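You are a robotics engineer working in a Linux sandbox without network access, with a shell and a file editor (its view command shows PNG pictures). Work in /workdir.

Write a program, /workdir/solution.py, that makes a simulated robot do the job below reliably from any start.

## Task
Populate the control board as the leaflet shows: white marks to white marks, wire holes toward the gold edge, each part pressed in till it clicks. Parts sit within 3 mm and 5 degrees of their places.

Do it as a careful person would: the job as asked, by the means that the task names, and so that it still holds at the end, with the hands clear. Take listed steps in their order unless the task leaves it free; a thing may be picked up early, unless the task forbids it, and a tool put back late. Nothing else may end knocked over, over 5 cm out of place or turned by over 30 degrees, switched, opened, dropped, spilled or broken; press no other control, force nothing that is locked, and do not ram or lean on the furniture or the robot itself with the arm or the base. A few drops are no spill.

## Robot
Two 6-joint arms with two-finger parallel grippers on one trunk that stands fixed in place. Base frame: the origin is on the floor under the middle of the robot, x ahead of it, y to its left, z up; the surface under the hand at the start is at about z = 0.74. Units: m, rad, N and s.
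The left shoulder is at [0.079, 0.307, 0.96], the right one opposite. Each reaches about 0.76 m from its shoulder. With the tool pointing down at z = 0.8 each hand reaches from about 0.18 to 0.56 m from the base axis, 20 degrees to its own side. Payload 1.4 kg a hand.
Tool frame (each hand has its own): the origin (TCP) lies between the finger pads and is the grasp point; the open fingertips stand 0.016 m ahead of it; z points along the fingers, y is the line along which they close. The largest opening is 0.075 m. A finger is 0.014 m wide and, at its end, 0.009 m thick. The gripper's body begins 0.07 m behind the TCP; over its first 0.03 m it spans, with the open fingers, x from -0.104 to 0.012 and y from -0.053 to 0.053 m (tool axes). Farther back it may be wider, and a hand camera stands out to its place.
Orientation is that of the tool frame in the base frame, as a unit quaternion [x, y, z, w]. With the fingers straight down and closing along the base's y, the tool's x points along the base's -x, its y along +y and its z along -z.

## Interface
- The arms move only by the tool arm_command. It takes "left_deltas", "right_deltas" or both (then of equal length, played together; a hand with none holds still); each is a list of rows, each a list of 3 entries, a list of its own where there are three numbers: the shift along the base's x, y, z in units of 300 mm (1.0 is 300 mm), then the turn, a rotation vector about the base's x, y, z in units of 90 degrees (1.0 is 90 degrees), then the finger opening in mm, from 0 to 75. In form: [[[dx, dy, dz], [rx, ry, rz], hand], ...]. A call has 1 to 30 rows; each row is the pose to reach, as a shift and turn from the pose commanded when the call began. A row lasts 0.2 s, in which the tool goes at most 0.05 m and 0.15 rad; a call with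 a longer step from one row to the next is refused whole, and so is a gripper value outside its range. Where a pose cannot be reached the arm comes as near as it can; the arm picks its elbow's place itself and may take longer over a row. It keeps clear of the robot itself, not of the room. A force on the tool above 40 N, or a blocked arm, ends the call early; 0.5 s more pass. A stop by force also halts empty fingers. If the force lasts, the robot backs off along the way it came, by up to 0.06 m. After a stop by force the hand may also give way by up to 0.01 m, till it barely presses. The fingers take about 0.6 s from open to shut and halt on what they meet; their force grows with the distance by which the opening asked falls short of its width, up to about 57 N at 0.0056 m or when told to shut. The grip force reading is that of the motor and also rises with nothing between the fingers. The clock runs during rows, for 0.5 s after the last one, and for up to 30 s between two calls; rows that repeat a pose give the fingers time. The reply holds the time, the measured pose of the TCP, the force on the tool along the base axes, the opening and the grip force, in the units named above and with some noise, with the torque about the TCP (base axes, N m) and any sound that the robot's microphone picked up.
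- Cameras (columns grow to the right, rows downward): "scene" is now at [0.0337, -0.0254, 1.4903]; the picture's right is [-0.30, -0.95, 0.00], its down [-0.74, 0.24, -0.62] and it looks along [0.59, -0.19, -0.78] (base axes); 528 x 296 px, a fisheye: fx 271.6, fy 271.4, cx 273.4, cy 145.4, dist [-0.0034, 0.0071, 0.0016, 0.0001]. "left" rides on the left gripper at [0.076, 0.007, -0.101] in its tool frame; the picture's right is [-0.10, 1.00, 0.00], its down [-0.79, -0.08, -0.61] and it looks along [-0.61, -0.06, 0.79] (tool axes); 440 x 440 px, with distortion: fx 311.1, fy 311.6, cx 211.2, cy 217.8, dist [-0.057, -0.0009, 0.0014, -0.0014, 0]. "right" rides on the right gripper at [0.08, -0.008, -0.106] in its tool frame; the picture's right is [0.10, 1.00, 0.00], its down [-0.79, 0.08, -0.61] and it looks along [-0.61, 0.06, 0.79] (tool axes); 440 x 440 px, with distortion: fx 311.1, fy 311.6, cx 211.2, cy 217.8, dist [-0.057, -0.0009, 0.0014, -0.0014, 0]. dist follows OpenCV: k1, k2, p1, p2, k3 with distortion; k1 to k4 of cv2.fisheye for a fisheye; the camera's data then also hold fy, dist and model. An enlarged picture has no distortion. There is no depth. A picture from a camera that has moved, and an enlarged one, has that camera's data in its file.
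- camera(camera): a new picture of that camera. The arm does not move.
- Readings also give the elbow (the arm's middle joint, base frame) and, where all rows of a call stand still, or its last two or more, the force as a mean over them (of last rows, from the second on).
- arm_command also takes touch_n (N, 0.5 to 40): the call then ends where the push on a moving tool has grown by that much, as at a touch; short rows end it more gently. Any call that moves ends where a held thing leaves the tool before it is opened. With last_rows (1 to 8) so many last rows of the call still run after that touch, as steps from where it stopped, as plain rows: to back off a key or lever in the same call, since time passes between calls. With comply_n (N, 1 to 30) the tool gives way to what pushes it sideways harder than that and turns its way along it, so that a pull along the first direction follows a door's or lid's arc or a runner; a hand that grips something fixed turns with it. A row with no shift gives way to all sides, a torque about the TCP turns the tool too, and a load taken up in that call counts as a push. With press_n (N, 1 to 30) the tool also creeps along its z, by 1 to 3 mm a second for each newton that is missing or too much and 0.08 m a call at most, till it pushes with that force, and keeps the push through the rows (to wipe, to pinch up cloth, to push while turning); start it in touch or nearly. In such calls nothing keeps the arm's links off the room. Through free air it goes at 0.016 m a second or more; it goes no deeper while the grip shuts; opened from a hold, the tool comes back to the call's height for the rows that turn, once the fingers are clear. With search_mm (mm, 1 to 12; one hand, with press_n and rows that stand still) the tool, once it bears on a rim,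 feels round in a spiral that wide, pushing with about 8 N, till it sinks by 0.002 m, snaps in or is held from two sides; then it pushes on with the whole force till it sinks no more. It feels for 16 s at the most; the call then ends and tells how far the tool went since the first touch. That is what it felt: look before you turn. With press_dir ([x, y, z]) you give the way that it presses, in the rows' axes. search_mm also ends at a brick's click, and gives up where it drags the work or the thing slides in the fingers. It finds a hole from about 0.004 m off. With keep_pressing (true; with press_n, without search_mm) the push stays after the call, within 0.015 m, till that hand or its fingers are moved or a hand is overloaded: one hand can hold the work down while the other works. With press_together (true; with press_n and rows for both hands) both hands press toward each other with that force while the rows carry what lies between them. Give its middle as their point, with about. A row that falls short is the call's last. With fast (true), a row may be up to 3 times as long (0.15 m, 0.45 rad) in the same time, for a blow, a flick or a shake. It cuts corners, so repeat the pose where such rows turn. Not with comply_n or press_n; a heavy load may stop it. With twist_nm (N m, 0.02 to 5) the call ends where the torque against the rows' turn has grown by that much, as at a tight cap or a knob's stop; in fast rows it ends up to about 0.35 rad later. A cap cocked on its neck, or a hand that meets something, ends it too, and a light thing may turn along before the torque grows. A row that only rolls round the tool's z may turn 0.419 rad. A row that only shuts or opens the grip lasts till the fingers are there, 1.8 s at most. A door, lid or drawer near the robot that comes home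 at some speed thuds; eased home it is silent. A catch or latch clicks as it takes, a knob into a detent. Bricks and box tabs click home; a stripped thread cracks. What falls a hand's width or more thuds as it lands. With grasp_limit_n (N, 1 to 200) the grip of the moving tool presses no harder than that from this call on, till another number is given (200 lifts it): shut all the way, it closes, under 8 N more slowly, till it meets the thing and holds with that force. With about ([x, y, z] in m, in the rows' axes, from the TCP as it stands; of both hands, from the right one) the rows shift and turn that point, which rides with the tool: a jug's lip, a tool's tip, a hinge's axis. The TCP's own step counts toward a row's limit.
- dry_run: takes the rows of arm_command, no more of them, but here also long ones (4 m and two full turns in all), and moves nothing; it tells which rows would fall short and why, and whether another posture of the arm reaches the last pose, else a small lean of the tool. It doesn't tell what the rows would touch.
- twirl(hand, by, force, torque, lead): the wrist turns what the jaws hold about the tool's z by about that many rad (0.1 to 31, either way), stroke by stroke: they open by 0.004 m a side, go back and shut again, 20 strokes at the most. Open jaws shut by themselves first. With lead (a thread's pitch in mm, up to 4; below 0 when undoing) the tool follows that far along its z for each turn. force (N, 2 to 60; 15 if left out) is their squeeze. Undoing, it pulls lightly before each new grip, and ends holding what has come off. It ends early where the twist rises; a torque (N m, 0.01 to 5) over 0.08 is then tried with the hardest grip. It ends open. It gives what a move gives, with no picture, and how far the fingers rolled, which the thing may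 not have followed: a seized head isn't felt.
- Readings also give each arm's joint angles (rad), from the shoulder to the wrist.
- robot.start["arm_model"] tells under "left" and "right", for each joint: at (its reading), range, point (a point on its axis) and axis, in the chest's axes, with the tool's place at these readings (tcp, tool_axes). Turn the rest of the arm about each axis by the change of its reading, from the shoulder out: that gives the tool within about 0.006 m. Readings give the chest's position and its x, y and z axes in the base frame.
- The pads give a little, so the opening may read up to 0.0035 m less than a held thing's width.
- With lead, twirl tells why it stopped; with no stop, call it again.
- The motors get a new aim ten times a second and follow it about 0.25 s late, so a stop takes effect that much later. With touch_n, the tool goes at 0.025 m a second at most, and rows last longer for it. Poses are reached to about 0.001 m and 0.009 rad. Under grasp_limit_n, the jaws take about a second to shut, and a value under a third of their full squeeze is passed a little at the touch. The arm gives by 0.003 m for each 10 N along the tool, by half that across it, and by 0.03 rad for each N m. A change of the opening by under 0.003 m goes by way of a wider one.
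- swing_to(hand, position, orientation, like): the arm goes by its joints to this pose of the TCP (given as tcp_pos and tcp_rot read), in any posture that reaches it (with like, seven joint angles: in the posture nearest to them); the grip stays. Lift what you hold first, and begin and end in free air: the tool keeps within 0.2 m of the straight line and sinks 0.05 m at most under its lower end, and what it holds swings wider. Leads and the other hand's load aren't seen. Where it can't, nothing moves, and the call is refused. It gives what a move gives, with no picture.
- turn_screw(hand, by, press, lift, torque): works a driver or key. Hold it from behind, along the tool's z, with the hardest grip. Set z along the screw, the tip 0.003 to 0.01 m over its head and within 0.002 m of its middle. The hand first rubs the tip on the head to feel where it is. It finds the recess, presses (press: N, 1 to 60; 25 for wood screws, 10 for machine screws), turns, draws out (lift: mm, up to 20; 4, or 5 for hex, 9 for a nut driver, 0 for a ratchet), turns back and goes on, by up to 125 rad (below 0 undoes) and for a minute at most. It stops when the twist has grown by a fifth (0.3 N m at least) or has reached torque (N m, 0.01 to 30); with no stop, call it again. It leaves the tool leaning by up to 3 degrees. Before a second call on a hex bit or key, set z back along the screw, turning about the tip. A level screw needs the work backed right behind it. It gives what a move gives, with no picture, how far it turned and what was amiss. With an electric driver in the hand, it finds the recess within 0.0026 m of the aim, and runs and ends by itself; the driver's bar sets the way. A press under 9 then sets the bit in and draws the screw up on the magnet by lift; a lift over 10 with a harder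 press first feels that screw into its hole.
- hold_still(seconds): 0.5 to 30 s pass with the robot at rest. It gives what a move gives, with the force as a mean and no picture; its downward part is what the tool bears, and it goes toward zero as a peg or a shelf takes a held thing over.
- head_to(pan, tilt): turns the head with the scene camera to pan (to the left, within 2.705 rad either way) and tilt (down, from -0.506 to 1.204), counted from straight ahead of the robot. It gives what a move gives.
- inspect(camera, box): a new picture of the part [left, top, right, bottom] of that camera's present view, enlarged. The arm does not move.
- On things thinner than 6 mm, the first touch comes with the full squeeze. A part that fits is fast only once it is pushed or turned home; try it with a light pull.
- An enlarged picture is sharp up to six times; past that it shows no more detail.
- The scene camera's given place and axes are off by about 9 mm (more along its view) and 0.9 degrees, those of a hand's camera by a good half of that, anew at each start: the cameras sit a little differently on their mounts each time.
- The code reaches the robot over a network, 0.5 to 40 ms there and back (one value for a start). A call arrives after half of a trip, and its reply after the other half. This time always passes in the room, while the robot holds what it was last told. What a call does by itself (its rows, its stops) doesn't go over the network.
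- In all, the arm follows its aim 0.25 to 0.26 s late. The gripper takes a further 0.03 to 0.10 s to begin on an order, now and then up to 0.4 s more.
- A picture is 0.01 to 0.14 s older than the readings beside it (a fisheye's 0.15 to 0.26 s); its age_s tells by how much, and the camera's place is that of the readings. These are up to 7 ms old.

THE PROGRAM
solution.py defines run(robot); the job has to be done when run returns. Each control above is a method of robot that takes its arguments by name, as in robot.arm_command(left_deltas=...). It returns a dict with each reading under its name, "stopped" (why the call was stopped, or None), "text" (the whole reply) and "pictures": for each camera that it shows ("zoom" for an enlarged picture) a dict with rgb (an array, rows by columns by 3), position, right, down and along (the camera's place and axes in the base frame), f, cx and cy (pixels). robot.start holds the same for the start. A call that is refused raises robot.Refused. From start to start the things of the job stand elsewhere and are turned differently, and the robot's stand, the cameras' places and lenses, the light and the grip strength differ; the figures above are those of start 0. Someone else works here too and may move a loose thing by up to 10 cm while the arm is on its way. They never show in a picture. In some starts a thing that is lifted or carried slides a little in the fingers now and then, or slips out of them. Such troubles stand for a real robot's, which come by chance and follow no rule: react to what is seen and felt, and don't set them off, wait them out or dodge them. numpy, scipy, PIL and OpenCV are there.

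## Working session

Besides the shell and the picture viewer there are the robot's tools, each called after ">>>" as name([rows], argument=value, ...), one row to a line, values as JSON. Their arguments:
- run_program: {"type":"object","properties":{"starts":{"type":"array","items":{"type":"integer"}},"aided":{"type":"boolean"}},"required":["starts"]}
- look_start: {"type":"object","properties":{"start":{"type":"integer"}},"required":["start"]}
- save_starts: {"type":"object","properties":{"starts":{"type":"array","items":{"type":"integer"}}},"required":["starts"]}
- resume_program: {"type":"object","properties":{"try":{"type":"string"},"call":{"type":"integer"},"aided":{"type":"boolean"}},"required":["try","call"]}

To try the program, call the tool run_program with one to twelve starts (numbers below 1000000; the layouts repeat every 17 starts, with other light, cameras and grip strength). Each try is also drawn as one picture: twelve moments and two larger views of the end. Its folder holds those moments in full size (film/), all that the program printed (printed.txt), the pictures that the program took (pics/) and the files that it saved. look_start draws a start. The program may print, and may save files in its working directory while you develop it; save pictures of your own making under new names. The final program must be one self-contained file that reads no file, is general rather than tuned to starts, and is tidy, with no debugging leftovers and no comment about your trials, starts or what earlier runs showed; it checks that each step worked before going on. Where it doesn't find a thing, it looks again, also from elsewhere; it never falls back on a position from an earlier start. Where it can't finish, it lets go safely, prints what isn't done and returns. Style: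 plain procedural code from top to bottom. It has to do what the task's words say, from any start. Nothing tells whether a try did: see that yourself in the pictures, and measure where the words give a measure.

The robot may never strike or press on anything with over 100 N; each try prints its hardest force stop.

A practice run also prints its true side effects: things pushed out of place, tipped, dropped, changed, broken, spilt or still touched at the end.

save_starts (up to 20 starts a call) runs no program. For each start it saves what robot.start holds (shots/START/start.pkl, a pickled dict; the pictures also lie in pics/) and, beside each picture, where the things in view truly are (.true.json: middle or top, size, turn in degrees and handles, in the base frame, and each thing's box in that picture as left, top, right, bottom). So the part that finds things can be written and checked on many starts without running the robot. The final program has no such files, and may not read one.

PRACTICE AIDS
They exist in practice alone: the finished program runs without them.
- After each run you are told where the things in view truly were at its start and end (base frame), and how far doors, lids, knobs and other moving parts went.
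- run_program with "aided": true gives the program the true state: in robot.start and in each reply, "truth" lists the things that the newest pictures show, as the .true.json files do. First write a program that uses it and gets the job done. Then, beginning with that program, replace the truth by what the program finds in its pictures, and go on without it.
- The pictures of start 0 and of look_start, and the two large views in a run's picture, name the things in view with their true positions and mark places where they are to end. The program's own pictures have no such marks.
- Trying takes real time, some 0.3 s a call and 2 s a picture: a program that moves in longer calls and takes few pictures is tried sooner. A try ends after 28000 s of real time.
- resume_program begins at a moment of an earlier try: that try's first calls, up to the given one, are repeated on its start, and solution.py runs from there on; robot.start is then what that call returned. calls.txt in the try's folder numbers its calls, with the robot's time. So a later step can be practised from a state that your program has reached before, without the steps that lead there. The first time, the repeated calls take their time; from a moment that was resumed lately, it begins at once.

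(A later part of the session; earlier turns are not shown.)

```bash
cd /workdir; cat src/00_head.py src/30_cal.py
```

```text
"""Populate the control board in the order of its leaflet.

All places are given in the board's frame: the origin is the middle of the board's top face, z points up and
the gold edge lies toward -x. Lengths are in m, unless a table says mm.
"""
import functools
import itertools

import cv2
import numpy as np
from scipy.spatial import ConvexHull, cKDTree
from scipy.spatial.transform import Rotation

S = {}  # all that is known about the robot and the bench
SIDE = {"left": 1, "right": -1}
OTHER = {"left": "right", "right": "left"}
TABLE = -0.016
X, Y, Z = np.eye(3)


# ---------------------------------------------------------------- poses (4 x 4 matrices)

def rot(v):
    return cv2.Rodrigues(np.asarray(v, float))[0]


def rotvec(R):
    return Rotation.from_matrix(R).as_rotvec()


def pose(p=(0, 0, 0), R=np.eye(3)):
    T = np.eye(4)
    T[:3, :3], T[:3, 3] = R, p
    return T


def turn(axis, degrees):
    return pose(R=rot(np.radians(degrees) * axis))


def inv(T):
    return pose(-T[:3, :3].T @ T[:3, 3], T[:3, :3].T)


def apply(T, points):
    return np.asarray(points) @ T[:3, :3].T + T[:3, 3]


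def nudge(T, d):
    """T turned about its own origin by d[:3] and shifted by d[3:]."""
    return pose(T[:3, 3] + d[3:], rot(d[:3]) @ T[:3, :3])


def gap(A, B):
    """The nudge that takes A to B."""
    return np.r_[rotvec(B[:3, :3] @ A[:3, :3].T), B[:3, 3] - A[:3, 3]]


def raised(T, height):
    return pose([0, 0, height]) @ T


def norm(v):
    return np.linalg.norm(v, axis=-1)


# ---------------------------------------------------------------- cameras and calibration

def call(name, **arguments):
    reply = getattr(S["robot"], name)(**arguments)
    if "left_tcp_pos" in reply:
        S["now"] = reply
    heard = str(reply.get("heard"))
    S["clicks"] += ("snap" in heard or "click" in heard) - ("pop" in heard)
    for picture in reply["pictures"].values() if "camera" in arguments else ():
        picture["rgb"] = cv2.transform(picture["rgb"], S["gains"][arguments["camera"]])
    return reply


def enlarge(camera, middle, half):
    """An enlarged picture round a pixel of the camera's plain view, with the camera's pose as best known."""
    height, width = S["lens"][camera]["rgb"].shape[:2]
    u, v = np.clip(middle, half, [width - half, height - half]).astype(int).tolist()
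    picture = call("inspect", camera=camera, box=[u - half, v - half, u + half, v + half])["pictures"]["zoom"]
    T = S["scene"] if camera == "scene" else tool(camera) @ S[camera]["mount"]
    view = {"rgb": picture["rgb"], "f": picture["f"], "c": np.array([picture["cx"], picture["cy"]]), "T": T}
    return dict(view, given=given_pose(picture)) if camera == "scene" else dict(view, fingers=fingers(camera))


def zoom(camera, point, radius):
    """An enlarged picture that shows a ball of this radius round the point."""
    lens = S["lens"][camera]
    d = apply(inv(S["scene"] if camera == "scene" else tool(camera) @ S[camera]["mount"]), point)
    slope = norm(d[:2]) / d[2] + 1e-9
    bent = np.arctan(slope) if camera == "scene" else slope * (1 + lens["dist"][0] * slope ** 2)
    middle = [lens["cx"], lens["cy"]] + lens["f"] * d[:2] / d[2] * bent / slope
    height, width = lens["rgb"].shape[:2]
    return enlarge(camera, middle, int(np.clip(lens["f"] * radius / norm(d), width / 12, height / 2)))


def find_board():
    """Aim the head at the bench and fix the scene camera's pose, and roughly the robot's, from the board."""
    for pan, tilt in ((0, 1.0), (0.15, 1.1), (-0.15, 0.9)):
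        call("head_to", pan=pan, tilt=tilt)
        red, green, blue = cv2.split(np.float32(call("camera", camera="scene")["pictures"]["scene"]["rgb"]))
        mask = np.uint8((green > 1.3 * red) & (green > 1.15 * blue))
        count, _, stats, middles = cv2.connectedComponentsWithStats(cv2.morphologyEx(mask, cv2.MORPH_CLOSE, np.ones((7, 7))))
        if count < 2:
            continue
        view = enlarge("scene", middles[1 + stats[1:, cv2.CC_STAT_AREA].argmax()], 52)
        view["T"] = view["given"]
        middle = on_plane(view, np.array([view["rgb"].shape[1::-1]]) / 2, 0.74 - TABLE)[0]
        view["T"] = pose(-middle) @ view["given"]
        found = register(view, spread(0.03, 0.03), 0.04)
        if found:
            S["scene"] = found[0]["T"]
            eye = S["scene"][:3, 3] - view["given"][:3, 3]
            return pose([eye[0], eye[1], TABLE - 0.74])
    return None


def calibrate(hand):
    """Fit the joints' offsets, the camera's mount and the arm's base to all of this hand's views of the board."""
    arm = S[hand]
    weight = np.diag(1 / np.repeat([0.012, 0.05, 0.012, 0.009, 0.012, 0.015], 3) ** 2)
    for rest in (3, 2, 1, 0):
        arm["offsets"] = arm["fit"][:6]
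        arm["mount"] = nudge(arm["given mount"], arm["fit"][6:12])
        arm["base"] = nudge(S["base"] @ pose(CHEST), arm["fit"][12:]) @ pose(-CHEST)
        H, slope = weight.copy(), -weight @ arm["fit"]
        for q, seen, cover in arm["views"] if rest else []:
            T, axes, points = forward(hand, q + arm["offsets"] + sag(q))
            eye = T @ arm["mount"]
            J = np.zeros((6, 18))
            J[:, :6] = np.c_[axes, np.cross(axes, eye[:3, 3] - points)].T
            J[:3, 6:9] = J[3:, 9:12] = T[:3, :3]
            J[:, 12:] = np.eye(6)
            J[3:, 12:15] = np.cross(np.eye(3), eye[:3, 3] - CHEST).T
            trust = np.linalg.inv(cover + 0.0012 ** 2 * J[:, :6] @ J[:, :6].T + spread(0.001, 0.0003))
            miss = gap(arm["base"] @ eye, seen)
            trust /= 1 + miss @ trust @ miss / 30
            H, slope = H + J.T @ trust @ J, slope + J.T @ trust @ miss
        arm["fit"] = arm["fit"] + bool(rest) * np.linalg.solve(H, slope)
    arm["bench base"] = arm["base"]


def sight_board(hand, point, radius, wide=False):
    """Measure the hand camera's pose from the vias round a point of the board, and make the arm's model agree.

    The board lies loose in its frame. If it has been rocked out of level, the view isn't used for calibrating.
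    """
    arm = S[hand]
    view = zoom(hand, point, radius)
    known = len(arm["views"]) > 7
    found = register(view, spread(0.06, 0.02), 0.04) if wide or not known else register(view, spread(0.01, 0.003), 0.009)
    if found:
        on_bench = arm["bench base"] @ inv(arm["base"]) @ view["T"]
        rocked = known and norm(gap(on_bench, found[0]["T"])[:2]) > 0.012
        if not rocked:
            arm["views"].append((joints(hand), found[0]["T"], found[1]))
            calibrate(hand)
        model, doubt = tool(hand) @ arm["mount"], spread(0.01, 0.003) if rocked else spread(0.002, 0.001)
        best = nudge(model, doubt @ np.linalg.solve(doubt + found[1], gap(model, found[0]["T"])))
        arm["base"] = arm["board base"] = best @ np.linalg.inv(model) @ arm["base"]
        note(rocked=rocked and gap(on_bench, found[0]["T"]) * 1e3)
    return bool(found)


def sight_near(hand, point):
    """Sight the board close to a point; if too few vias show there, farther inward, and then from higher up."""
    for height in (0, 0.06):
        rise(hand, height)
        for share, radius, wide in ((0.8, 0.06, False), (0.6, 0.11, False), (0.3, 0.08, False), (0.5, 0.09, True)):
            if sight_board(hand, point * [share, share, 0], radius, wide):
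                return True
    return False


def near_board(point):
    return (abs(point[:2]) < [0.1, 0.14]).all()


def work_at(hand, point):
    """Reckon the arm's place from the board's last sighting or from the bench, whichever the point belongs to."""
    S[hand]["base"] = S[hand]["board base" if near_board(point) else "bench base"]


def fingers(hand):
    half = S["now"][hand + "_finger_gap"] / 2
    return [{"name": name, "T": tool(hand) @ pose(s * half * Y), "margin": 0.0012} for name, s in (("finger +", 1), ("finger -", -1))]


def viewpoints(hand, point):
    """Poses of the tool from which its camera looks down on the point, ahead of the fingers; and the rays to it."""
    chance, eye = np.random.default_rng(1), S[hand]["mount"][:3, 3]
    poses = np.array([pose(point, rot(np.r_[chance.normal(0, 0.35, 2), 0])) @ turn(Z, chance.uniform(-180, 180)) @ DOWN
                      @ pose(-eye - chance.uniform(0.2, 0.33) * np.array([-0.4, 0, 0.92])) for _ in range(600)])
    rays = (poses @ S[hand]["mount"])[:, :3, 3] - point
    good = (room(hand, poses) > 0.2) & (clearance(poses, 0.075, 2) > 0.06) & (rays[:, 2] > 0.7 * norm(rays))
    return poses[good], rays[good]


def learn_arm(hand):
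    """Look at the board in postures that differ as much as they can; tells whether enough of these views served."""
    point = 0.02 * SIDE[hand] * Y
    poses = viewpoints(hand, point)[0]
    angles, done = joints_for(hand, poses) * [2, 2, 2, 1.5, 1.5, 0.6], []
    for count in (10, 4, 4):
        chosen = [] if done else [norm(angles - angles.mean(0)).argmin()]
        while len(chosen) < count:
            chosen.append(norm(angles[:, None] - angles[done + chosen]).min(1).argmax())
        while chosen:
            done.append(min(chosen, key=lambda i: norm(joints_for(hand, poses[i]) - joints(hand))))
            chosen.remove(done[-1])
            if travel(hand, poses[done[-1]], 0.04):
                sight_board(hand, point, 0.085)
        if len(S[hand]["views"]) > 7:
            return True
    return False


def set_up(robot):
    start = robot.start
    S.update(robot=robot, now=start, lens=start["pictures"], scene=np.eye(4), clicks=0, searches=0, loose=[], misses=[],
             fixed=[{"name": "frame", "T": np.eye(4)}],
             gains={camera: white_balance(picture["rgb"]) for camera, picture in start["pictures"].items()})
    for hand in SIDE:
        mount = inv(read_pose(hand)) @ given_pose(start["pictures"][hand])
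        S[hand] = {"base": np.eye(4), "offsets": np.zeros(6), "fit": np.zeros(18), "views": [], "mount": mount,
                   "given mount": mount, "opening": 75, "held": None, "aim": joints(hand)}
```

```bash
cd /workdir; python3 dev/final.py tmp/final.py; grep -n "^# -----" tmp/final.py; cat src/10_kin.py src/40_room.py | grep -v "^\s*dbg(" 
```

```text
unused local survey hints
2086 lines; longest 147 ; over 130: 14
21:# ---------------------------------------------------------------- poses (4 x 4 matrices)
67:# ---------------------------------------------------------------- the arms' geometry
148:# ---------------------------------------------------------------- pictures, and the board as a landmark
270:# ---------------------------------------------------------------- shapes made of convex solids (sizes in mm)
363:# ---------------------------------------------------------------- fitting shapes to pictures
411:# ---------------------------------------------------------------- the parts, the board and the fingers (mm)
526:# ---------------------------------------------------------------- finding a part in a picture
659:# ---------------------------------------------------------------- surveying the bench
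838:# ---------------------------------------------------------------- cameras and calibration
1003:# ---------------------------------------------------------------- room for the gripper
1058:# ---------------------------------------------------------------- moving the arms
1233:# ---------------------------------------------------------------- grasps
1490:# ---------------------------------------------------------------- taking a part
1795:# ---------------------------------------------------------------- seating a part
1965:# ---------------------------------------------------------------- the job

# ---------------------------------------------------------------- the arms' geometry

LOW = np.array([-2.583, -1.536, 0.035, -1.536, 0.035, -2.059])
HIGH = np.array([3.019, 2.059, 3.054, 1.536, 3.107, 2.059])
DOWN = turn(Y, 180)
CHEST = 0.96 * Z


def forward(hand, q):
    """The tool's pose in the robot's base frame, and each joint's axis and a point on it."""
    s = SIDE[hand]
    links = [([0.06, 0.3 * s, 0.96], -s * Z, 0), ([0.02, 0, 0], Y, 0), ([0, 0, 0.264], Y, np.pi / 2),
             ([0.245, 0, 0.06], Y, np.pi / 2), ([0, 0, -0.074], s * X, np.pi / 2), ([0, 0, 0], s * Z, 0)]
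    T, axes, points = np.eye(4), [], []
    for (offset, axis, zero), angle in zip(links, q):
        T = T @ pose(offset, rot(axis * (angle - zero)))
        axes.append(T[:3, :3] @ axis)
        points.append(T[:3, 3])
    return T @ DOWN @ pose([0.044, 0, 0.1663]), np.array(axes), np.array(points)


def backward(hand, T):
    """Joint angles for tool poses (..., 4, 4) in the base frame; NaN where they are out of reach."""
    s = SIDE[hand]
    x, z = T[..., :3, 0], T[..., :3, 2]
    w = T[..., :3, 3] - 0.1663 * z - 0.044 * x - [0.06, 0.3 * s, 0.96]
    a = np.arctan2(w[..., 1], w[..., 0])
    out = np.stack([np.cos(a), np.sin(a), 0 * a], -1)
    side = np.stack([-np.sin(a), np.cos(a), 0 * a], -1)
    b = np.arctan2(-(z * out).sum(-1), -z[..., 2])
    c = np.arcsin(np.clip((z * side).sum(-1), -1, 1))
    ahead = out * np.cos(b)[..., None] - Z * np.sin(b)[..., None]
    d = np.arctan2((T[..., :3, 1] * ahead).sum(-1) * -1, -(x * ahead).sum(-1))
    r = np.hypot(w[..., 0], w[..., 1]) - 0.02 + 0.074 * np.sin(b)
    h = w[..., 2] + 0.074 * np.cos(b)
    upper, fore = 0.264, np.hypot(0.245, 0.06)
    k = (r * r + h * h - upper ** 2 - fore ** 2) / (2 * upper * fore)
    bend = np.arccos(np.where(np.abs(k) < 1, k, np.nan))
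    shoulder = np.arctan2(r, h) - np.arctan2(fore * np.sin(bend), upper + fore * np.cos(bend))
    elbow = bend + np.arctan2(0.06, 0.245)
    return np.stack([-s * a, shoulder, elbow, np.pi + b - shoulder - elbow, np.pi / 2 + s * c, s * d], -1)


def sag(q):
    """How far the wrist's joints give under the gripper's weight."""
    return np.sin(q[..., 1:4].sum(-1, keepdims=True)) * [0, 0, 0, 0.017, 0, 0] + np.cos(q) * [0, 0, 0, 0, 0.008, 0]


def tool_at(hand, q):
    """Where the tool truly is when the motors read q."""
    arm = S[hand]
    return arm["base"] @ forward(hand, q + arm["offsets"] + sag(q))[0]


def joints_for(hand, T):
    """What the motors read when the tool truly is at T."""
    arm = S[hand]
    q = backward(hand, inv(arm["base"]) @ T) - arm["offsets"]
    return q - sag(q - sag(q))


def room(hand, T):
    """How far (rad) the joints stay from their ends and the arm from its full stretch; below 0 out of reach."""
    q = joints_for(hand, T)
    ends = np.minimum(q - LOW, HIGH - q).min(-1)
    return np.nan_to_num(np.minimum(ends, np.minimum(q[..., 2] - 0.4, 2.85 - q[..., 2]) / 2), nan=-1)


def joints(hand):
    return np.delete(S["now"][hand + "_joint angles"], 2)


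def tool(hand):
    return tool_at(hand, joints(hand))


def read_pose(hand):
    now = S["now"]
    return pose(now[hand + "_tcp_pos"], Rotation.from_quat(now[hand + "_tcp_rot"]).as_matrix())



# ---------------------------------------------------------------- room for the gripper

MAP_CORNER, MAP_CELLS = np.array([-0.5, -0.85]), (1000, 1700)


def along(corners, step):
    corners = np.array(corners, float)
    return np.vstack([np.linspace(a, b, int(np.ceil(norm(b - a) / step)), endpoint=False)
                      for a, b in zip(corners, corners[1:])] + [corners[-1:]])


def gripper_points():
    """Points on the gripper: x, y, z with the fingers shut, the finger they ride on, and which swollen map they use."""
    tips = [(x, y * s, z, s, 0) for x, z in along([(6.5, -12), (6.5, 15.5), (-7.5, 15.5), (-36, 1)], 4.7)
            for y in (1.5, 6.5, 11.5) for s in (1, -1)]
    roots = [(x, y * s, z, s, 1) for edge in ([(-40, -3), (-95, -48)], [(3, -20), (3, -70)]) for x, z in along(edge, 12)
             for y in (5, 8.5 - z / 6, 12 - z / 3) for s in (1, -1)]
    body = [(x, y, -70, 0, 3) for x in np.linspace(-97, 5, 6) for y in (-46, -23, 0, 23, 46)]
    camera = [(x, y, z, 0, 3) for x, z in ((25, -112), (45, -112), (70, -106), (90, -103), (99, -115), (90, -133)) for y in (-10, 10)]
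    wrist = [(x, y, z, 0, 3) for z in (-120, -160, -200) for x, y in ((-80, 0), (-8, 0), (-44, 36), (-44, -36))]
    return np.array(tips + roots + body + camera + wrist) * [0.001, 0.001, 0.001, 1, 1]


GRIPPER = gripper_points()
SLACK = 0.035 * np.maximum(norm(GRIPPER[:, :3:2] - [0, 0.0155]) - 0.008, 0)


def map_heights(but=None):
    """Map the height of all that is known, but for one thing, swollen sideways by 2, 5, 8, ... mm."""
    heights = np.full(MAP_CELLS, -0.2, np.float32)
    heights[round((-0.152 - MAP_CORNER[0]) * 1000):] = TABLE
    things = S["fixed"] + S["loose"] + [{"name": name, "T": T} for name, T in [*SOCKETS.values(), ("trunk", S["base"])]]
    hulls = [apply(thing["T"], hull) for thing in things if thing is not but for hull in SHAPES[thing["name"]]["hulls"]]
    for hull in sorted(hulls, key=lambda hull: hull[:, 2].max()):
        cells = cv2.convexHull(np.int32((hull[:, 1::-1] - MAP_CORNER[::-1]) * 16000))
        cv2.fillConvexPoly(heights, cells, hull[:, 2].max(), shift=4)
    maps = [cv2.dilate(heights, np.ones((3, 3)))]
    for _ in range(5):
        maps.append(cv2.dilate(maps[-1], cv2.getStructuringElement(cv2.MORPH_ELLIPSE, (7, 7))))
    S["heights"] = np.array(maps)


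def height_under(points, swell):
    cells = np.int32((points[..., :2] - MAP_CORNER) * 1000 + 0.5)
    return S["heights"].take((swell * MAP_CELLS[0] + cells[..., 0]) * MAP_CELLS[1] + cells[..., 1], mode="clip")


def clearance(T, width, swell=0, slack=1):
    """How far the gripper at the poses T (n, 4, 4), with its fingers this far apart, stays over the bench."""
    local = np.c_[GRIPPER[:, :3], np.ones(len(GRIPPER)), GRIPPER[:, 3] / 2].astype(np.float32)
    frames = np.concatenate([T[:, :3], T[:, :3, 1:2] * np.reshape(width, (-1, 1, 1))], 2).astype(np.float32)
    points = local @ frames.transpose(0, 2, 1)
    return (points[..., 2] - slack * SLACK - height_under(points, GRIPPER[:, 4].astype(int) + swell)).min(1)


# ---------------------------------------------------------------- moving the arms

STIFFNESS = np.array([80, 80, 80, 10, 10, 10])  # N m per rad


def play(q):
    """How far (rad) each motor's aim must be ahead of its joint to overcome the friction."""
    return np.array([2.7, 7.3 + 9 * np.sin(q[1]), 6.5, 3.7, 1.9, 3.6]) / 1000


def rows_to(hand, aims):
    """The rows that send the motors' aim through these joint angles; a turn may grow past half a circle."""
    start, spin, rows = forward(hand, S[hand]["aim"])[0], np.zeros(3), []
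    for aim in aims:
        d = gap(start, forward(hand, aim)[0])
        spin = min(d[:3], d[:3] * (1 - 2 * np.pi / (norm(d[:3]) + 1e-9)), key=lambda other: norm(other - spin))
        rows.append([(d[3:] / 0.3).tolist(), (spin / (np.pi / 2)).tolist(), S[hand]["opening"]])
    return {hand + "_deltas": rows}


def command(hand, aims, **options):
    """Send the aim on its way; in a compliant call the robot adds no trim of its own. Tells whether it got through."""
    arm, rows = S[hand], []
    if not np.isfinite(aims).all():
        return False
    aims = np.clip(aims, LOW + 0.005, HIGH - 0.005)
    for a, b in zip([arm["aim"], *aims], aims):
        step = gap(forward(hand, a)[0], forward(hand, b)[0])
        rows += list(np.linspace(a, b, 2 + int(max(norm(step[:3]) / 0.135, norm(step[3:]) / 0.044)))[1:])
    for first in range(0, len(rows), 25):
        reply = call("arm_command", **rows_to(hand, rows[first:first + 25]), comply_n=30, **options)
        if reply["stopped"] or "out of reach" in reply["text"]:
            arm["aim"] = joints(hand)
            return False
        arm["aim"] = rows[first:first + 25][-1]
    return True


def follow(hand, path, pace=0.032, free=True):
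    """Lead the joints through these angles, ahead of them by their play; tells whether they got through.

    Unless the way is known to be free, the aim is remembered where it is, however far the arm stays behind it.
    """
    if not np.isfinite(path).all():
        return False
    arm, q = S[hand], along([joints(hand), *path], 0.02)
    poses = [forward(hand, angles)[0] for angles in q]
    steps = np.array([np.zeros(6)] + [gap(A, B) for A, B in zip(poses, poses[1:])])
    time = np.cumsum(np.maximum(norm(steps[:, :3]) / 0.105, norm(steps[:, 3:]) / pace)) + 1e-9
    rows = np.arange(1, time[-1] + 3.2)
    paces = np.cumsum(np.minimum(1, 0.4 * np.minimum(rows, rows[::-1] - 0.6)))
    way = np.clip((arm["aim"] - q[0]) / play(q[0]), -1, 1)
    aims, last, lead = [], q[0], arm["aim"] - q[0]
    for row, t in enumerate(paces / paces[-1] * time[-1]):
        angles = np.array([np.interp(t, time, column) for column in q.T])
        moved = abs(angles - last) > 0.0011
        way, last = np.where(moved, np.sign(angles - last), way), np.where(moved, angles, last)
        lead = lead + (way * play(angles) - lead) * (0.7 if row + 1 < len(paces) else 1)
        aims.append(angles + lead)
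    if not command(hand, aims):
        return False
    if free:
        now = joints(hand)
        arm["aim"] = now + np.where(abs(now - q[0]) > 0.003, lead, np.clip(arm["aim"] - now, -play(now), play(now)))
    return True


def lifted(hand, q, level):
    """The joint angles with the tool raised to at least this level: straight up if it can, or else by the shoulder."""
    T = tool_at(hand, q)
    rise = max(0, level - T[2, 3])
    if room(hand, raised(T, rise)) > 0.02:
        return joints_for(hand, raised(T, rise))
    return q - np.eye(6)[1] * rise / max(0.2, norm((T[:3, 3] - apply(S[hand]["base"], [0.06, 0.3 * SIDE[hand], 0]))[:2]))


def path_clearance(hand, q):
    poses = np.array([tool_at(hand, angles) for angles in along(q, 0.05)])
    least = clearance(poses, S[hand]["opening"] / 1000, 2).min()
    if S[hand]["held"]:
        corners = apply(inv(S[hand]["held"]["grasp"]), SHAPES[S[hand]["held"]["name"]]["corners"][::3])
        points = corners @ poses[:, :3, :3].transpose(0, 2, 1) + poses[:, None, :3, 3]
        least = min(least, (points[..., 2] - height_under(points, 3)).min())
    return least


def travel(hand, T, margin=0.012):
    """Go to T by the lowest clear way: up, across and down; tells whether the tool got there.

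    The arm may be drawn in on the way. That leads along the table's edge, so with a part in the hand it is a last resort.
    """
    work_at(hand, T[:3, 3])
    for _ in range(3 if room(hand, T) > 0 else 0):
        ends, paths = [joints(hand), joints_for(hand, T)], []
        drawn_in = np.mean(ends, 0) * [1, 0, 0, 0, 0, 1] + [0, 0.4, 1.8, 1.2, 1.57, 0]
        ways = itertools.product(min(tool(hand)[2, 3], T[2, 3]) + np.arange(0, 0.2, 0.015), ([], [drawn_in]))
        for level, between in sorted(ways, key=lambda way: way[0] + 0.1 * len(way[1]) * bool(S[hand]["held"])):
            path = [lifted(hand, q, level) for q in [ends[0], *between, ends[1]]]
            paths.append((path_clearance(hand, path), path))
            if paths[-1][0] > margin:
                break
        if follow(hand, [*max(paths, key=lambda path: path[0])[1], ends[1]]):
            return True
        if S[hand]["held"] and not holds(hand):
            break
    return False


def glide(hand, T, pace=0.015, free=True):
    """Go straight from where the tool is measured to T."""
    start = tool(hand)
    return follow(hand, [joints_for(hand, nudge(start, share * gap(start, T))) for share in (0.25, 0.5, 0.75, 1)], pace, free)


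def settle(hand, T, across=0.0007, upright=0.0015, tries=8):
    """Go to T, and try again while the tool is measured too far off it."""
    for ease in 1 + 0.08 * np.arange(tries):
        glide(hand, T)
        miss = gap(tool(hand), T) / ease
        if norm(miss[3:5]) < across and abs(miss[5]) < upright and norm(miss[:3]) < 0.02:
            return


def rise(hand, height):
    level = tool(hand)[2, 3] + height
    for _ in range(3):
        if tool(hand)[2, 3] < level - 0.006:
            glide(hand, tool_at(hand, lifted(hand, joints(hand), level)), 0.01)


def strain(hand, point, force):
    """How far (rad) the motors' aim must be ahead of the joints for the tool to push at this point with this force."""
    _, axes, points = forward(hand, joints(hand))
    return np.cross(axes, apply(inv(S[hand]["base"]), point) - points) @ force / STIFFNESS


def set_fingers(hand, millimetres, **options):
    S[hand]["opening"] = float(np.clip(millimetres, 0, 75))
    return command(hand, [S[hand]["aim"]], **options)


def holds(hand):
    """Whether the fingers still stand as far apart as the part is wide."""
    held = S[hand]["held"]
    return bool(held) and -0.0045 < S["now"][hand + "_finger_gap"] - held["width"] < 0.0025


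def push(hand, T, way, point, force):
    """Aim at T so that the tool, which goes this way, gets there while it exerts this force at the point."""
    lead = np.clip((joints_for(hand, pose(0.005 * way) @ T) - joints_for(hand, T)) / 0.002, -1, 1) * play(joints(hand))
    aims = np.linspace(S[hand]["aim"], joints_for(hand, T) + lead + strain(hand, point, force), 4)
    pushed = command(hand, aims[[1, 2, 3, 3]])
    if not pushed and not S["now"]["stopped"] and np.isfinite(aims).all():
        S[hand]["aim"] = aims[1]  # it fell short somewhere on the way, and the tool still pushes
    return pushed


def ease(hand):
    command(hand, np.linspace(S[hand]["aim"], joints(hand), 4)[1:])


def park(hand):
    """Take the arm aside, out of the other's way and out of the scene camera's view of the table."""
    side = SIDE[hand]
    q = backward(hand, pose([0.14, side * 0.56, 1.0]) @ turn(Z, side * 75) @ DOWN)
    if norm(joints(hand) - q) > 0.15:
        if "heights" in S:
            heights = S["heights"]
            map_heights()
            travel(hand, tool_at(hand, q))
            S["heights"] = heights
        else:
            follow(hand, [q])
```

```bash
cd /workdir; cat src/60_pick.py | grep -v "^\s*dbg(" 
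```

```text
# ---------------------------------------------------------------- taking a part

NEARBY = np.diag([0.008, 0.008, 0.1, 0.003, 0.003, 0.0008]) ** 2


def look_over():
    """One sharp picture of the whole bench from the head, with both arms out of the way."""
    for hand in SIDE:
        park(hand)
    return stitched([zoom("scene", [x, y, TABLE], 0.19) for x in (-0.03, 0.21) for y in (-0.42, -0.14, 0.14, 0.42)])


def view_from_hand(point, radius, others=()):
    """A picture of a ball round the point, taken by a hand from straight above or else unlike the others; or None."""
    ways = [(other["T"][:3, 3] - point) / norm(other["T"][:3, 3] - point) for other in others]
    choices = [(norm(ray) + (sum(2.5 * way for way in ways) - 2 * Z) @ ray / norm(ray) - 0.1 * SIDE[hand] * point[1], hand, T)
               for hand in SIDE if not S[hand]["held"] for T, ray in zip(*viewpoints(hand, point))]
    if not choices:
        return None
    _, hand, T = min(choices, key=lambda choice: choice[0])
    park(OTHER[hand])
    set_fingers(hand, 75)
    if not travel(hand, T, 0.05):
        return None
    work_at(hand, point)
    if near_board(point):
        sight_near(hand, point)
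    return dict(zoom(hand, point, radius), table=S[hand]["table"])


def missing():
    names = [step[0] for step in S["steps"]]
    for thing in S["loose"]:
        names.remove(thing["name"])
    return names


def best_fit(views, name, point):
    """The likeness and the pose of a fallen part that explains the most edges in all of these views."""
    body, fits = SHAPES[name], []
    for view, face in itertools.product(views, RESTS[kind(name)]):
        T = locate_fallen(view, name, point, [face])[1]
        scores = np.array([locate(other, name, apply(T, body["middle"]), 0.005, [T], spread(0.04, 0.002))[0] for other in views])
        counts = np.array([len(outline(other, body, T, 9999)[0]) for other in views]) + 1
        fits.append(((scores - 0.6) @ counts, scores @ counts / counts.sum(), T))
    return max(fits, key=lambda fit: fit[0])[1:]


def look_closely(thing):
    """Look twice from a hand at a part that may have fallen, and note how it lies; gives how well the pictures show it."""
    name, point, views = thing["name"], middle_of(thing), []
    for _ in range(2):
        view = view_from_hand(point, SHAPES[name]["radius"] + 0.03, views)
        if view:
            view["screens"] = screens(view["fingers"] + [other for other in S["fixed"] + S["loose"] if other is not thing])
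            views.append(view)
    if not views:
        return 0
    map_heights(but=thing)
    score, T = best_fit(views, name, point)
    keep_case(views, thing)
    if thing["fallen"] or score > 0.63 and (T[2, :3] @ thing["T"][2, :3] < 0.95 or T[2, 3] > thing["T"][2, 3] + 0.007):
        thing.update(T=T, fallen=True)
    fallen_truth(name, T)
    return score


def search(view):
    """Note the missing parts that the view shows, and make sure of those that may lie otherwise than it seems."""
    mistaken = []
    for _ in range(3):
        found, count = survey(view, missing(), mistaken), len(mistaken)
        S["loose"] += found
        map_heights()
        for thing in found:
            as_seen = dict(thing)
            boxy = thing["name"] == S["steps"][0][0] and kind(thing["name"]) in ("chip", "relay", "plug")
            doubtful = thing["fallen"] or misses_at(thing) > 0
            if (doubtful or boxy) and look_closely(thing) < 0.63 and doubtful:
                mistaken.append(as_seen)
                S["loose"] = [other for other in S["loose"] if other is not thing]
            map_heights()
        if len(mistaken) == count:
            return


def lies_near(thing, name, point):
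    return name in (None, thing["name"]) and norm(middle_of(thing) - point) < 0.025


def follow_hints(hints):
    """Look from a hand where the head saw something like a missing part, even if it took that for another one."""
    for _ in range(5):
        hints = [hint for hint in hints if not any(lies_near(thing, hint["name"], middle_of(hint)) for thing in S["loose"])]
        best = max((hint for hint in hints if hint["name"] in missing()), key=lambda hint: hint["score"], default=None)
        if best is None:
            return
        point = middle_of(best)
        hints = [hint for hint in hints if not lies_near(hint, None, point)]
        view = view_from_hand(point, 0.06)
        if view:
            doubted = [thing for thing in S["loose"] if lies_near(thing, None, point)]
            S["loose"] = [thing for thing in S["loose"] if not lies_near(thing, None, point)]
            search(view)
            S["misses"] += [old for old in doubted if not any(lies_near(new, old["name"], middle_of(old)) for new in S["loose"])]


def look_elsewhere(near, hints):
    """Search the bench with the hands' cameras for the parts that the head's doesn't show, beginning near a point."""
    follow_hints(hints)
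    S["searches"] += bool(missing())
    stations = np.array([(x, y, TABLE) for x in (-0.07, 0.07, 0.21) for y in np.arange(-3, 4) * 0.14])
    if S["searches"] % 2 == 0:
        stations += [-0.04, 0.07, 0]
    for point in sorted(stations, key=lambda point: norm(point - near)):
        view = view_from_hand(point, 0.11) if missing() else None
        if view:
            search(view)


def look_again(near):
    """Find all parts that aren't seated yet anew; near is where the last one was."""
    map_heights()
    view, S["loose"] = look_over(), []
    map_heights()
    search(view)
    look_elsewhere(near, view["hints"])


def seen_from_hand(hand, thing):
    """How the hand's camera finds a loose part moved from where it was noted (a shift and a turn about z), or None."""
    name, point = thing["name"], middle_of(thing)
    view = zoom(hand, point, SHAPES[name]["radius"] + 0.026)
    view["screens"] = screens(view["fingers"] + [other for other in S["loose"] + S["fixed"] if other is not thing])
    view["table"] = S[hand]["table"] = S[hand]["table"] if thing["fallen"] else table_tones(view["rgb"])
    spun = lambda degrees: pose(point) @ turn(Z, degrees) @ pose(-point)
    for reach in (0.016, 0.028):
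        score, T = locate(view, name, point, reach, [spun(degrees) @ thing["T"] for degrees in (0, -12, 12)], NEARBY)
        if score > 0.62 or thing["fallen"]:
            break
    if kind(name) in ("chip", "plug"):
        other, U = locate(view, name, point, reach, [spun(180) @ thing["T"]], NEARBY)
        score, T = (other, U) if other > score + 0.04 else (score, T)
    yaw = 0 if name in ROUND and abs(T[2, 2]) > 0.9 else np.degrees(gap(thing["T"], T)[2])
    return pose(apply(T, SHAPES[name]["middle"]) - point) @ spun(yaw) if score > 0.62 - 0.12 * thing["fallen"] else None


def tip_height(T):
    return apply(T, [[-0.0075, 0, 0.0155], [0.0065, 0, 0.0155]])[:, 2].min()


def held_pose(hand):
    return tool(hand) @ inv(S[hand]["held"]["grasp"])


def spare_room(T, width):
    """How much wider (mm) than a part the fingers can open with the tool at T."""
    cost = tightness(T[None], np.array([width]))[0]
    return 10 if cost == 0 else 6 if cost < 2 else 4


def let_go(hand, least=0):
    """Open the fingers as far as there is room, but to least (mm) in any case."""
    width, S[hand]["held"] = max(S[hand]["held"]["width"], S["now"][hand + "_finger_gap"] + 0.001), None
    set_fingers(hand, max(least, 1000 * width + spare_room(raised(tool(hand), 0.003), width) - 1))


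def approach(hand, thing, T, width):
    """Hover over a loose part and look at it; gives its move from where it was noted, or None if the plan is void."""
    map_heights(but=thing)
    hover = max(top_of(thing["name"], thing["T"])[2] - tip_height(T) + 0.025, 0.008 - clearance(T[None], width + 0.025, 1)[0])
    set_fingers(hand, 1000 * width + 25)
    if not travel(hand, raised(T, hover)):
        return None
    if near_board(T[:3, 3]):
        sight_near(hand, middle_of(thing))
    moved = seen_from_hand(hand, thing)
    looks = thing["looks"] = thing.get("looks", 0) + 1  # the two hands may go on differing about where it lies
    if moved is None:
        S["misses"].append(thing)
        rise(hand, 0.03)
        look_again(middle_of(thing))
    elif norm(apply(moved, middle_of(thing)) - middle_of(thing)) > 0.009 * looks or norm(rotvec(moved[:3, :3])) > 0.2 * looks:
        thing["T"] = raised(moved @ thing["T"], thing["T"][2, 3] - (moved @ thing["T"])[2, 3])
        return None
    return moved


def pick(hand, thing, T, width, moved):
    """Grip a loose part with the tool at T, both moved as just seen, and lift it; tells whether the hand holds it."""
    name, body = thing["name"], SHAPES[thing["name"]]
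    levels = apply(thing["T"], body["corners"])[:, 2] - tip_height(T)
    above, height, spare = levels.max(), -levels.min(), spare_room(T, width)
    spot, T = moved @ thing["T"], moved @ T
    S[hand]["opening"] = min(75, 1000 * width + spare)
    settle(hand, raised(T, above + 0.004), 0.0002 * spare, 0.002, 5)
    on_table = height < 0.0025
    for _ in range(2):
        if tool(hand)[2, 3] - T[2, 3] > 0.0035:
            glide(hand, raised(T, -(height + 0.002) * on_table), 0.008)
    if tool(hand)[2, 3] - T[2, 3] < 0.004:
        miss = gap(tool(hand), T)
        if on_table:
            spot = raised(spot, -miss[5] + height)
        elif abs(miss[5]) > 0.0012 or norm(miss[3:5]) > 0.002:
            settle(hand, T, 0.002, 0.0012, 2)
        set_fingers(hand, 0, grasp_limit_n=200)
        grasp = inv(spot) @ tool(hand)
        middle = grasp[:3, 3] - grasp[:3, 1] * (grasp[:3, 1] @ (grasp[:3, 3] - body["middle"]))
        S[hand]["held"] = {"name": name, "grasp": pose(middle, (inv(spot) @ T)[:3, :3]), "width": width,
                           "spreads": (0.06, 0.003, 0.0012 if on_table else 0.003)}
        if not holds(hand):
            let_go(hand)
    rise(hand, above + 0.012)
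    return holds(hand)


def drag(hand, T, shift):
    """Slide a loose part by this shift, with the shut fingertips set on its top at T."""
    way = shift / norm(shift)
    set_fingers(hand, 0, grasp_limit_n=200)
    settle(hand, raised(T, 0.005), 0.001, 0.002, 4)
    glide(hand, raised(T, -0.003), 0.004)
    T = tool(hand)
    for step in np.linspace(0 * shift, shift, 2 + int(norm(shift) / 0.008)):
        if not push(hand, pose(step) @ T, way, apply(tool(hand), 0.0155 * Z), 2 * way * step.any() - 6 * Z):
            break
    ease(hand)
    rise(hand, 0.04)


def fit_grasp(view, name, prior, spreads):
    """The held part's pose in the tool's frame that suits the view best, and its score.

    It is thought to lie within spreads (pitch, x, z) of the prior, unless the view tells clearly that it has slid.
    """
    body, is_fuse = SHAPES[name], kind(name) == "fuse"
    hinge, carry = apply(prior, FUSE_TOP) if is_fuse else 0.01 * Z, np.eye(6)
    carry[3:, :3] = np.cross(np.eye(3), prior[:3, 3] - hinge).T
    doubt = lambda pitch, x, z: carry @ np.diag([0.015, pitch, 0.015, x, 0.0006, z]) ** 2 @ carry.T
    rough, fits, patch = [], [], cut_out(view, apply(prior, body["middle"]), body["radius"] + 0.02)
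    patch["screens"] = view["screens"]
    for pitch, (x, z) in itertools.product(range(-30, 31, 10), ((0, 0), (-3, 0), (3, 0), (0, -3), (0, 3))):
        start = at(x, 0, z) @ pose(hinge) @ turn(Y, pitch) @ pose(-hinge) @ prior
        rough.append(fit_shape(view, body, start, doubt(0.07, 0.002, 0.002), (4, 2)))
    starts = [prior] + [fit[0] for fit in sorted(rough, key=lambda fit: -fit[2])[:8]]
    for start, (cover, handicap) in itertools.product(starts, ((doubt(*spreads), 0), (doubt(0.2, 0.004, 0.004), 0.05))):
        T, _, score = fit_shape(view, body, start, cover, (3, 2, 1, 1), prior)
        change, count = gap(prior, T), len(outline(view, body, T)[0])
        score *= count / (count + 15)
        if is_fuse:
            score = 0.6 * score + 0.4 * likeness(patch, body, T, np.zeros((1, 2), int))[0]
        fits.append((score - 0.007 * change @ np.linalg.solve(cover, change) - handicap, T))
    return max(fits, key=lambda fit: fit[0])


def measure_grasp(hand):
    """Measure in a picture how the part lies in the fingers; gives how well the picture bears it out."""
    held = S[hand]["held"]
    body, prior = SHAPES[held["name"]], inv(held["grasp"])
    view = zoom(hand, apply(tool(hand) @ prior, body["middle"]), body["radius"] + 0.008)
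    view["T"], view["table"] = S[hand]["mount"], S[hand]["table"]
    view["screens"] = [(finger, inv(tool(hand)) @ T, margin) for finger, T, margin in screens(view["fingers"])]
    score, T = fit_grasp(view, held["name"], prior, held["spreads"])
    note(prior=prior, fitted=T, part=held["name"])
    held.update(grasp=inv(T), spreads=(0.03, 0.0008, 0.0008))
    return score


def set_down(hand, poses, costs):
    """Let go of the held part at the cheapest of these poses that the arm can get to; gives its index, or None."""
    held = S[hand]["held"]
    costs = costs + pose_costs(hand, raised(poses, 0.002).reshape(-1, 4, 4), held["grasp"][None],
                               np.array([held["width"]])).reshape(poses.shape[:-2])
    for index in zip(*np.unravel_index(np.argsort(costs, axis=None)[:20], costs.shape)):
        T = poses[index] @ held["grasp"]
        if costs[index] < np.inf and holds(hand) and reachable(hand, T) and travel(hand, raised(T, 0.012)) and holds(hand):
            glide(hand, raised(T, -0.002), 0.006)
            let_go(hand)
            rise(hand, 0.035)
            return index
    return None


def put_down(hand, goal):
    """Set the held part on the table where it can best be gripped anew; tells whether that worked."""
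    name = S[hand]["held"]["name"]
    stops, rest, _ = ways_on(name, goal, held_pose(hand)[2, :3])
    poses = alike(name, leaning(name, stops), False)
    index = set_down(hand, poses, np.minimum(rest, 50)[:, None, None] + 2 * abs(poses[..., 2, 2]) * (name == "capacitor"))
    if index is not None:
        S["loose"].append({"name": name, "T": stops[index[0]], "fallen": False})
    return index is not None


def empty(hand):
    """If anything is left between the fingers, lower it onto free table just as it hangs there."""
    held, opening = S[hand]["held"], S["now"][hand + "_finger_gap"]
    if held and opening > 0.0015:
        held["width"] = held["width"] if holds(hand) else opening + 0.001
        body, hanging = SHAPES[held["name"]], DOWN @ inv(held["grasp"])
        hanging = raised(hanging, max(0.0165, -apply(hanging, body["corners"])[:, 2].min()))
        spots = free_spots(body["radius"] + 0.01)
        set_down(hand, np.array([pose(spot) @ turn(Z, yaw) @ hanging for spot in spots for yaw in range(0, 360, 30)]), 0)
    if S["now"][hand + "_finger_gap"] <= 0.0015:
        S[hand]["held"] = None
```

```bash
cd /workdir; cp solution.py tmp/solution_dev_046.py; python3 dev/final.py; grep -n "#" solution.py | grep -v "^[0-9]*:# ------" | cut -c1-170; grep -nE "dbg|note\(|truth|open\(|pickle|traceback|trouble|keep_case|print\(" solution.py | cut -c1-150; OMP_NUM_THREADS=1 python3 -c "import solution"; python3 -m pyflakes solution.py 2>&1 | head
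```

```text
unused local survey hints
2086 lines; longest 147 ; over 130: 14
14:S = {}  # all that is known about the robot and the bench
150:# The vias of the board's print (x, y in 0.01 mm).
412:# A part's origin is the middle of its underside as it sits on the board, with its length along y.
457:TRUNK = np.array([164, 858])  # x and z of the upper front edge of the robot's trunk, in its base frame
503:# The leaflet's steps: the part, its socket, and its pose in that socket.
514:# The faces that each kind of part can rest on (see resting), the usual one first.
517:# The least turn about its z (degrees) after which a part looks the same.
528:# Each paint's limits of lightness, of red against green and of blue against both: logarithms, with the table at 0.
611:    if main_paint(body) in ("white", "grey"):  # its top must not be dark
614:    else:  # its paint must end at its rim
1060:STIFFNESS = np.array([80, 80, 80, 10, 10, 10])  # N m per rad
1211:        S[hand]["aim"] = aims[1]  # it fell short somewhere on the way, and the tool still pushes
1234:# A grasp is the tool's pose in the part's frame.
1236:# The boxes on which the fingers may lie (mm): the axes along which they may close, the box's size, the height of its
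1237:# middle, its turn about x (degrees) and what it costs to use it.
1247:FUSE_TOP = 0.0195 * Z  # a fuse that is held by its ends turns about this point
1480:    costs += 10 * (name in ROUND and abs(flat[2, 2]) > 0.9)  # it may topple
1665:    looks = thing["looks"] = thing.get("looks", 0) + 1  # the two hands may go on differing about where it lies
1958:    let_go(hand, 30 * (name == "capacitor"))  # wider than its clips, or the fingers would lift the board by them
2050:            failed.append(T)  # should it come to this grasp again, the way on from it has failed
2070:            print("The board could not be seen well enough to work on it.")
2079:        print("The work had to stop:", reason)
2081:        print(f"Not done: the {name} is not seated at {socket_name}.")
python3.13: No module named pyflakes
```

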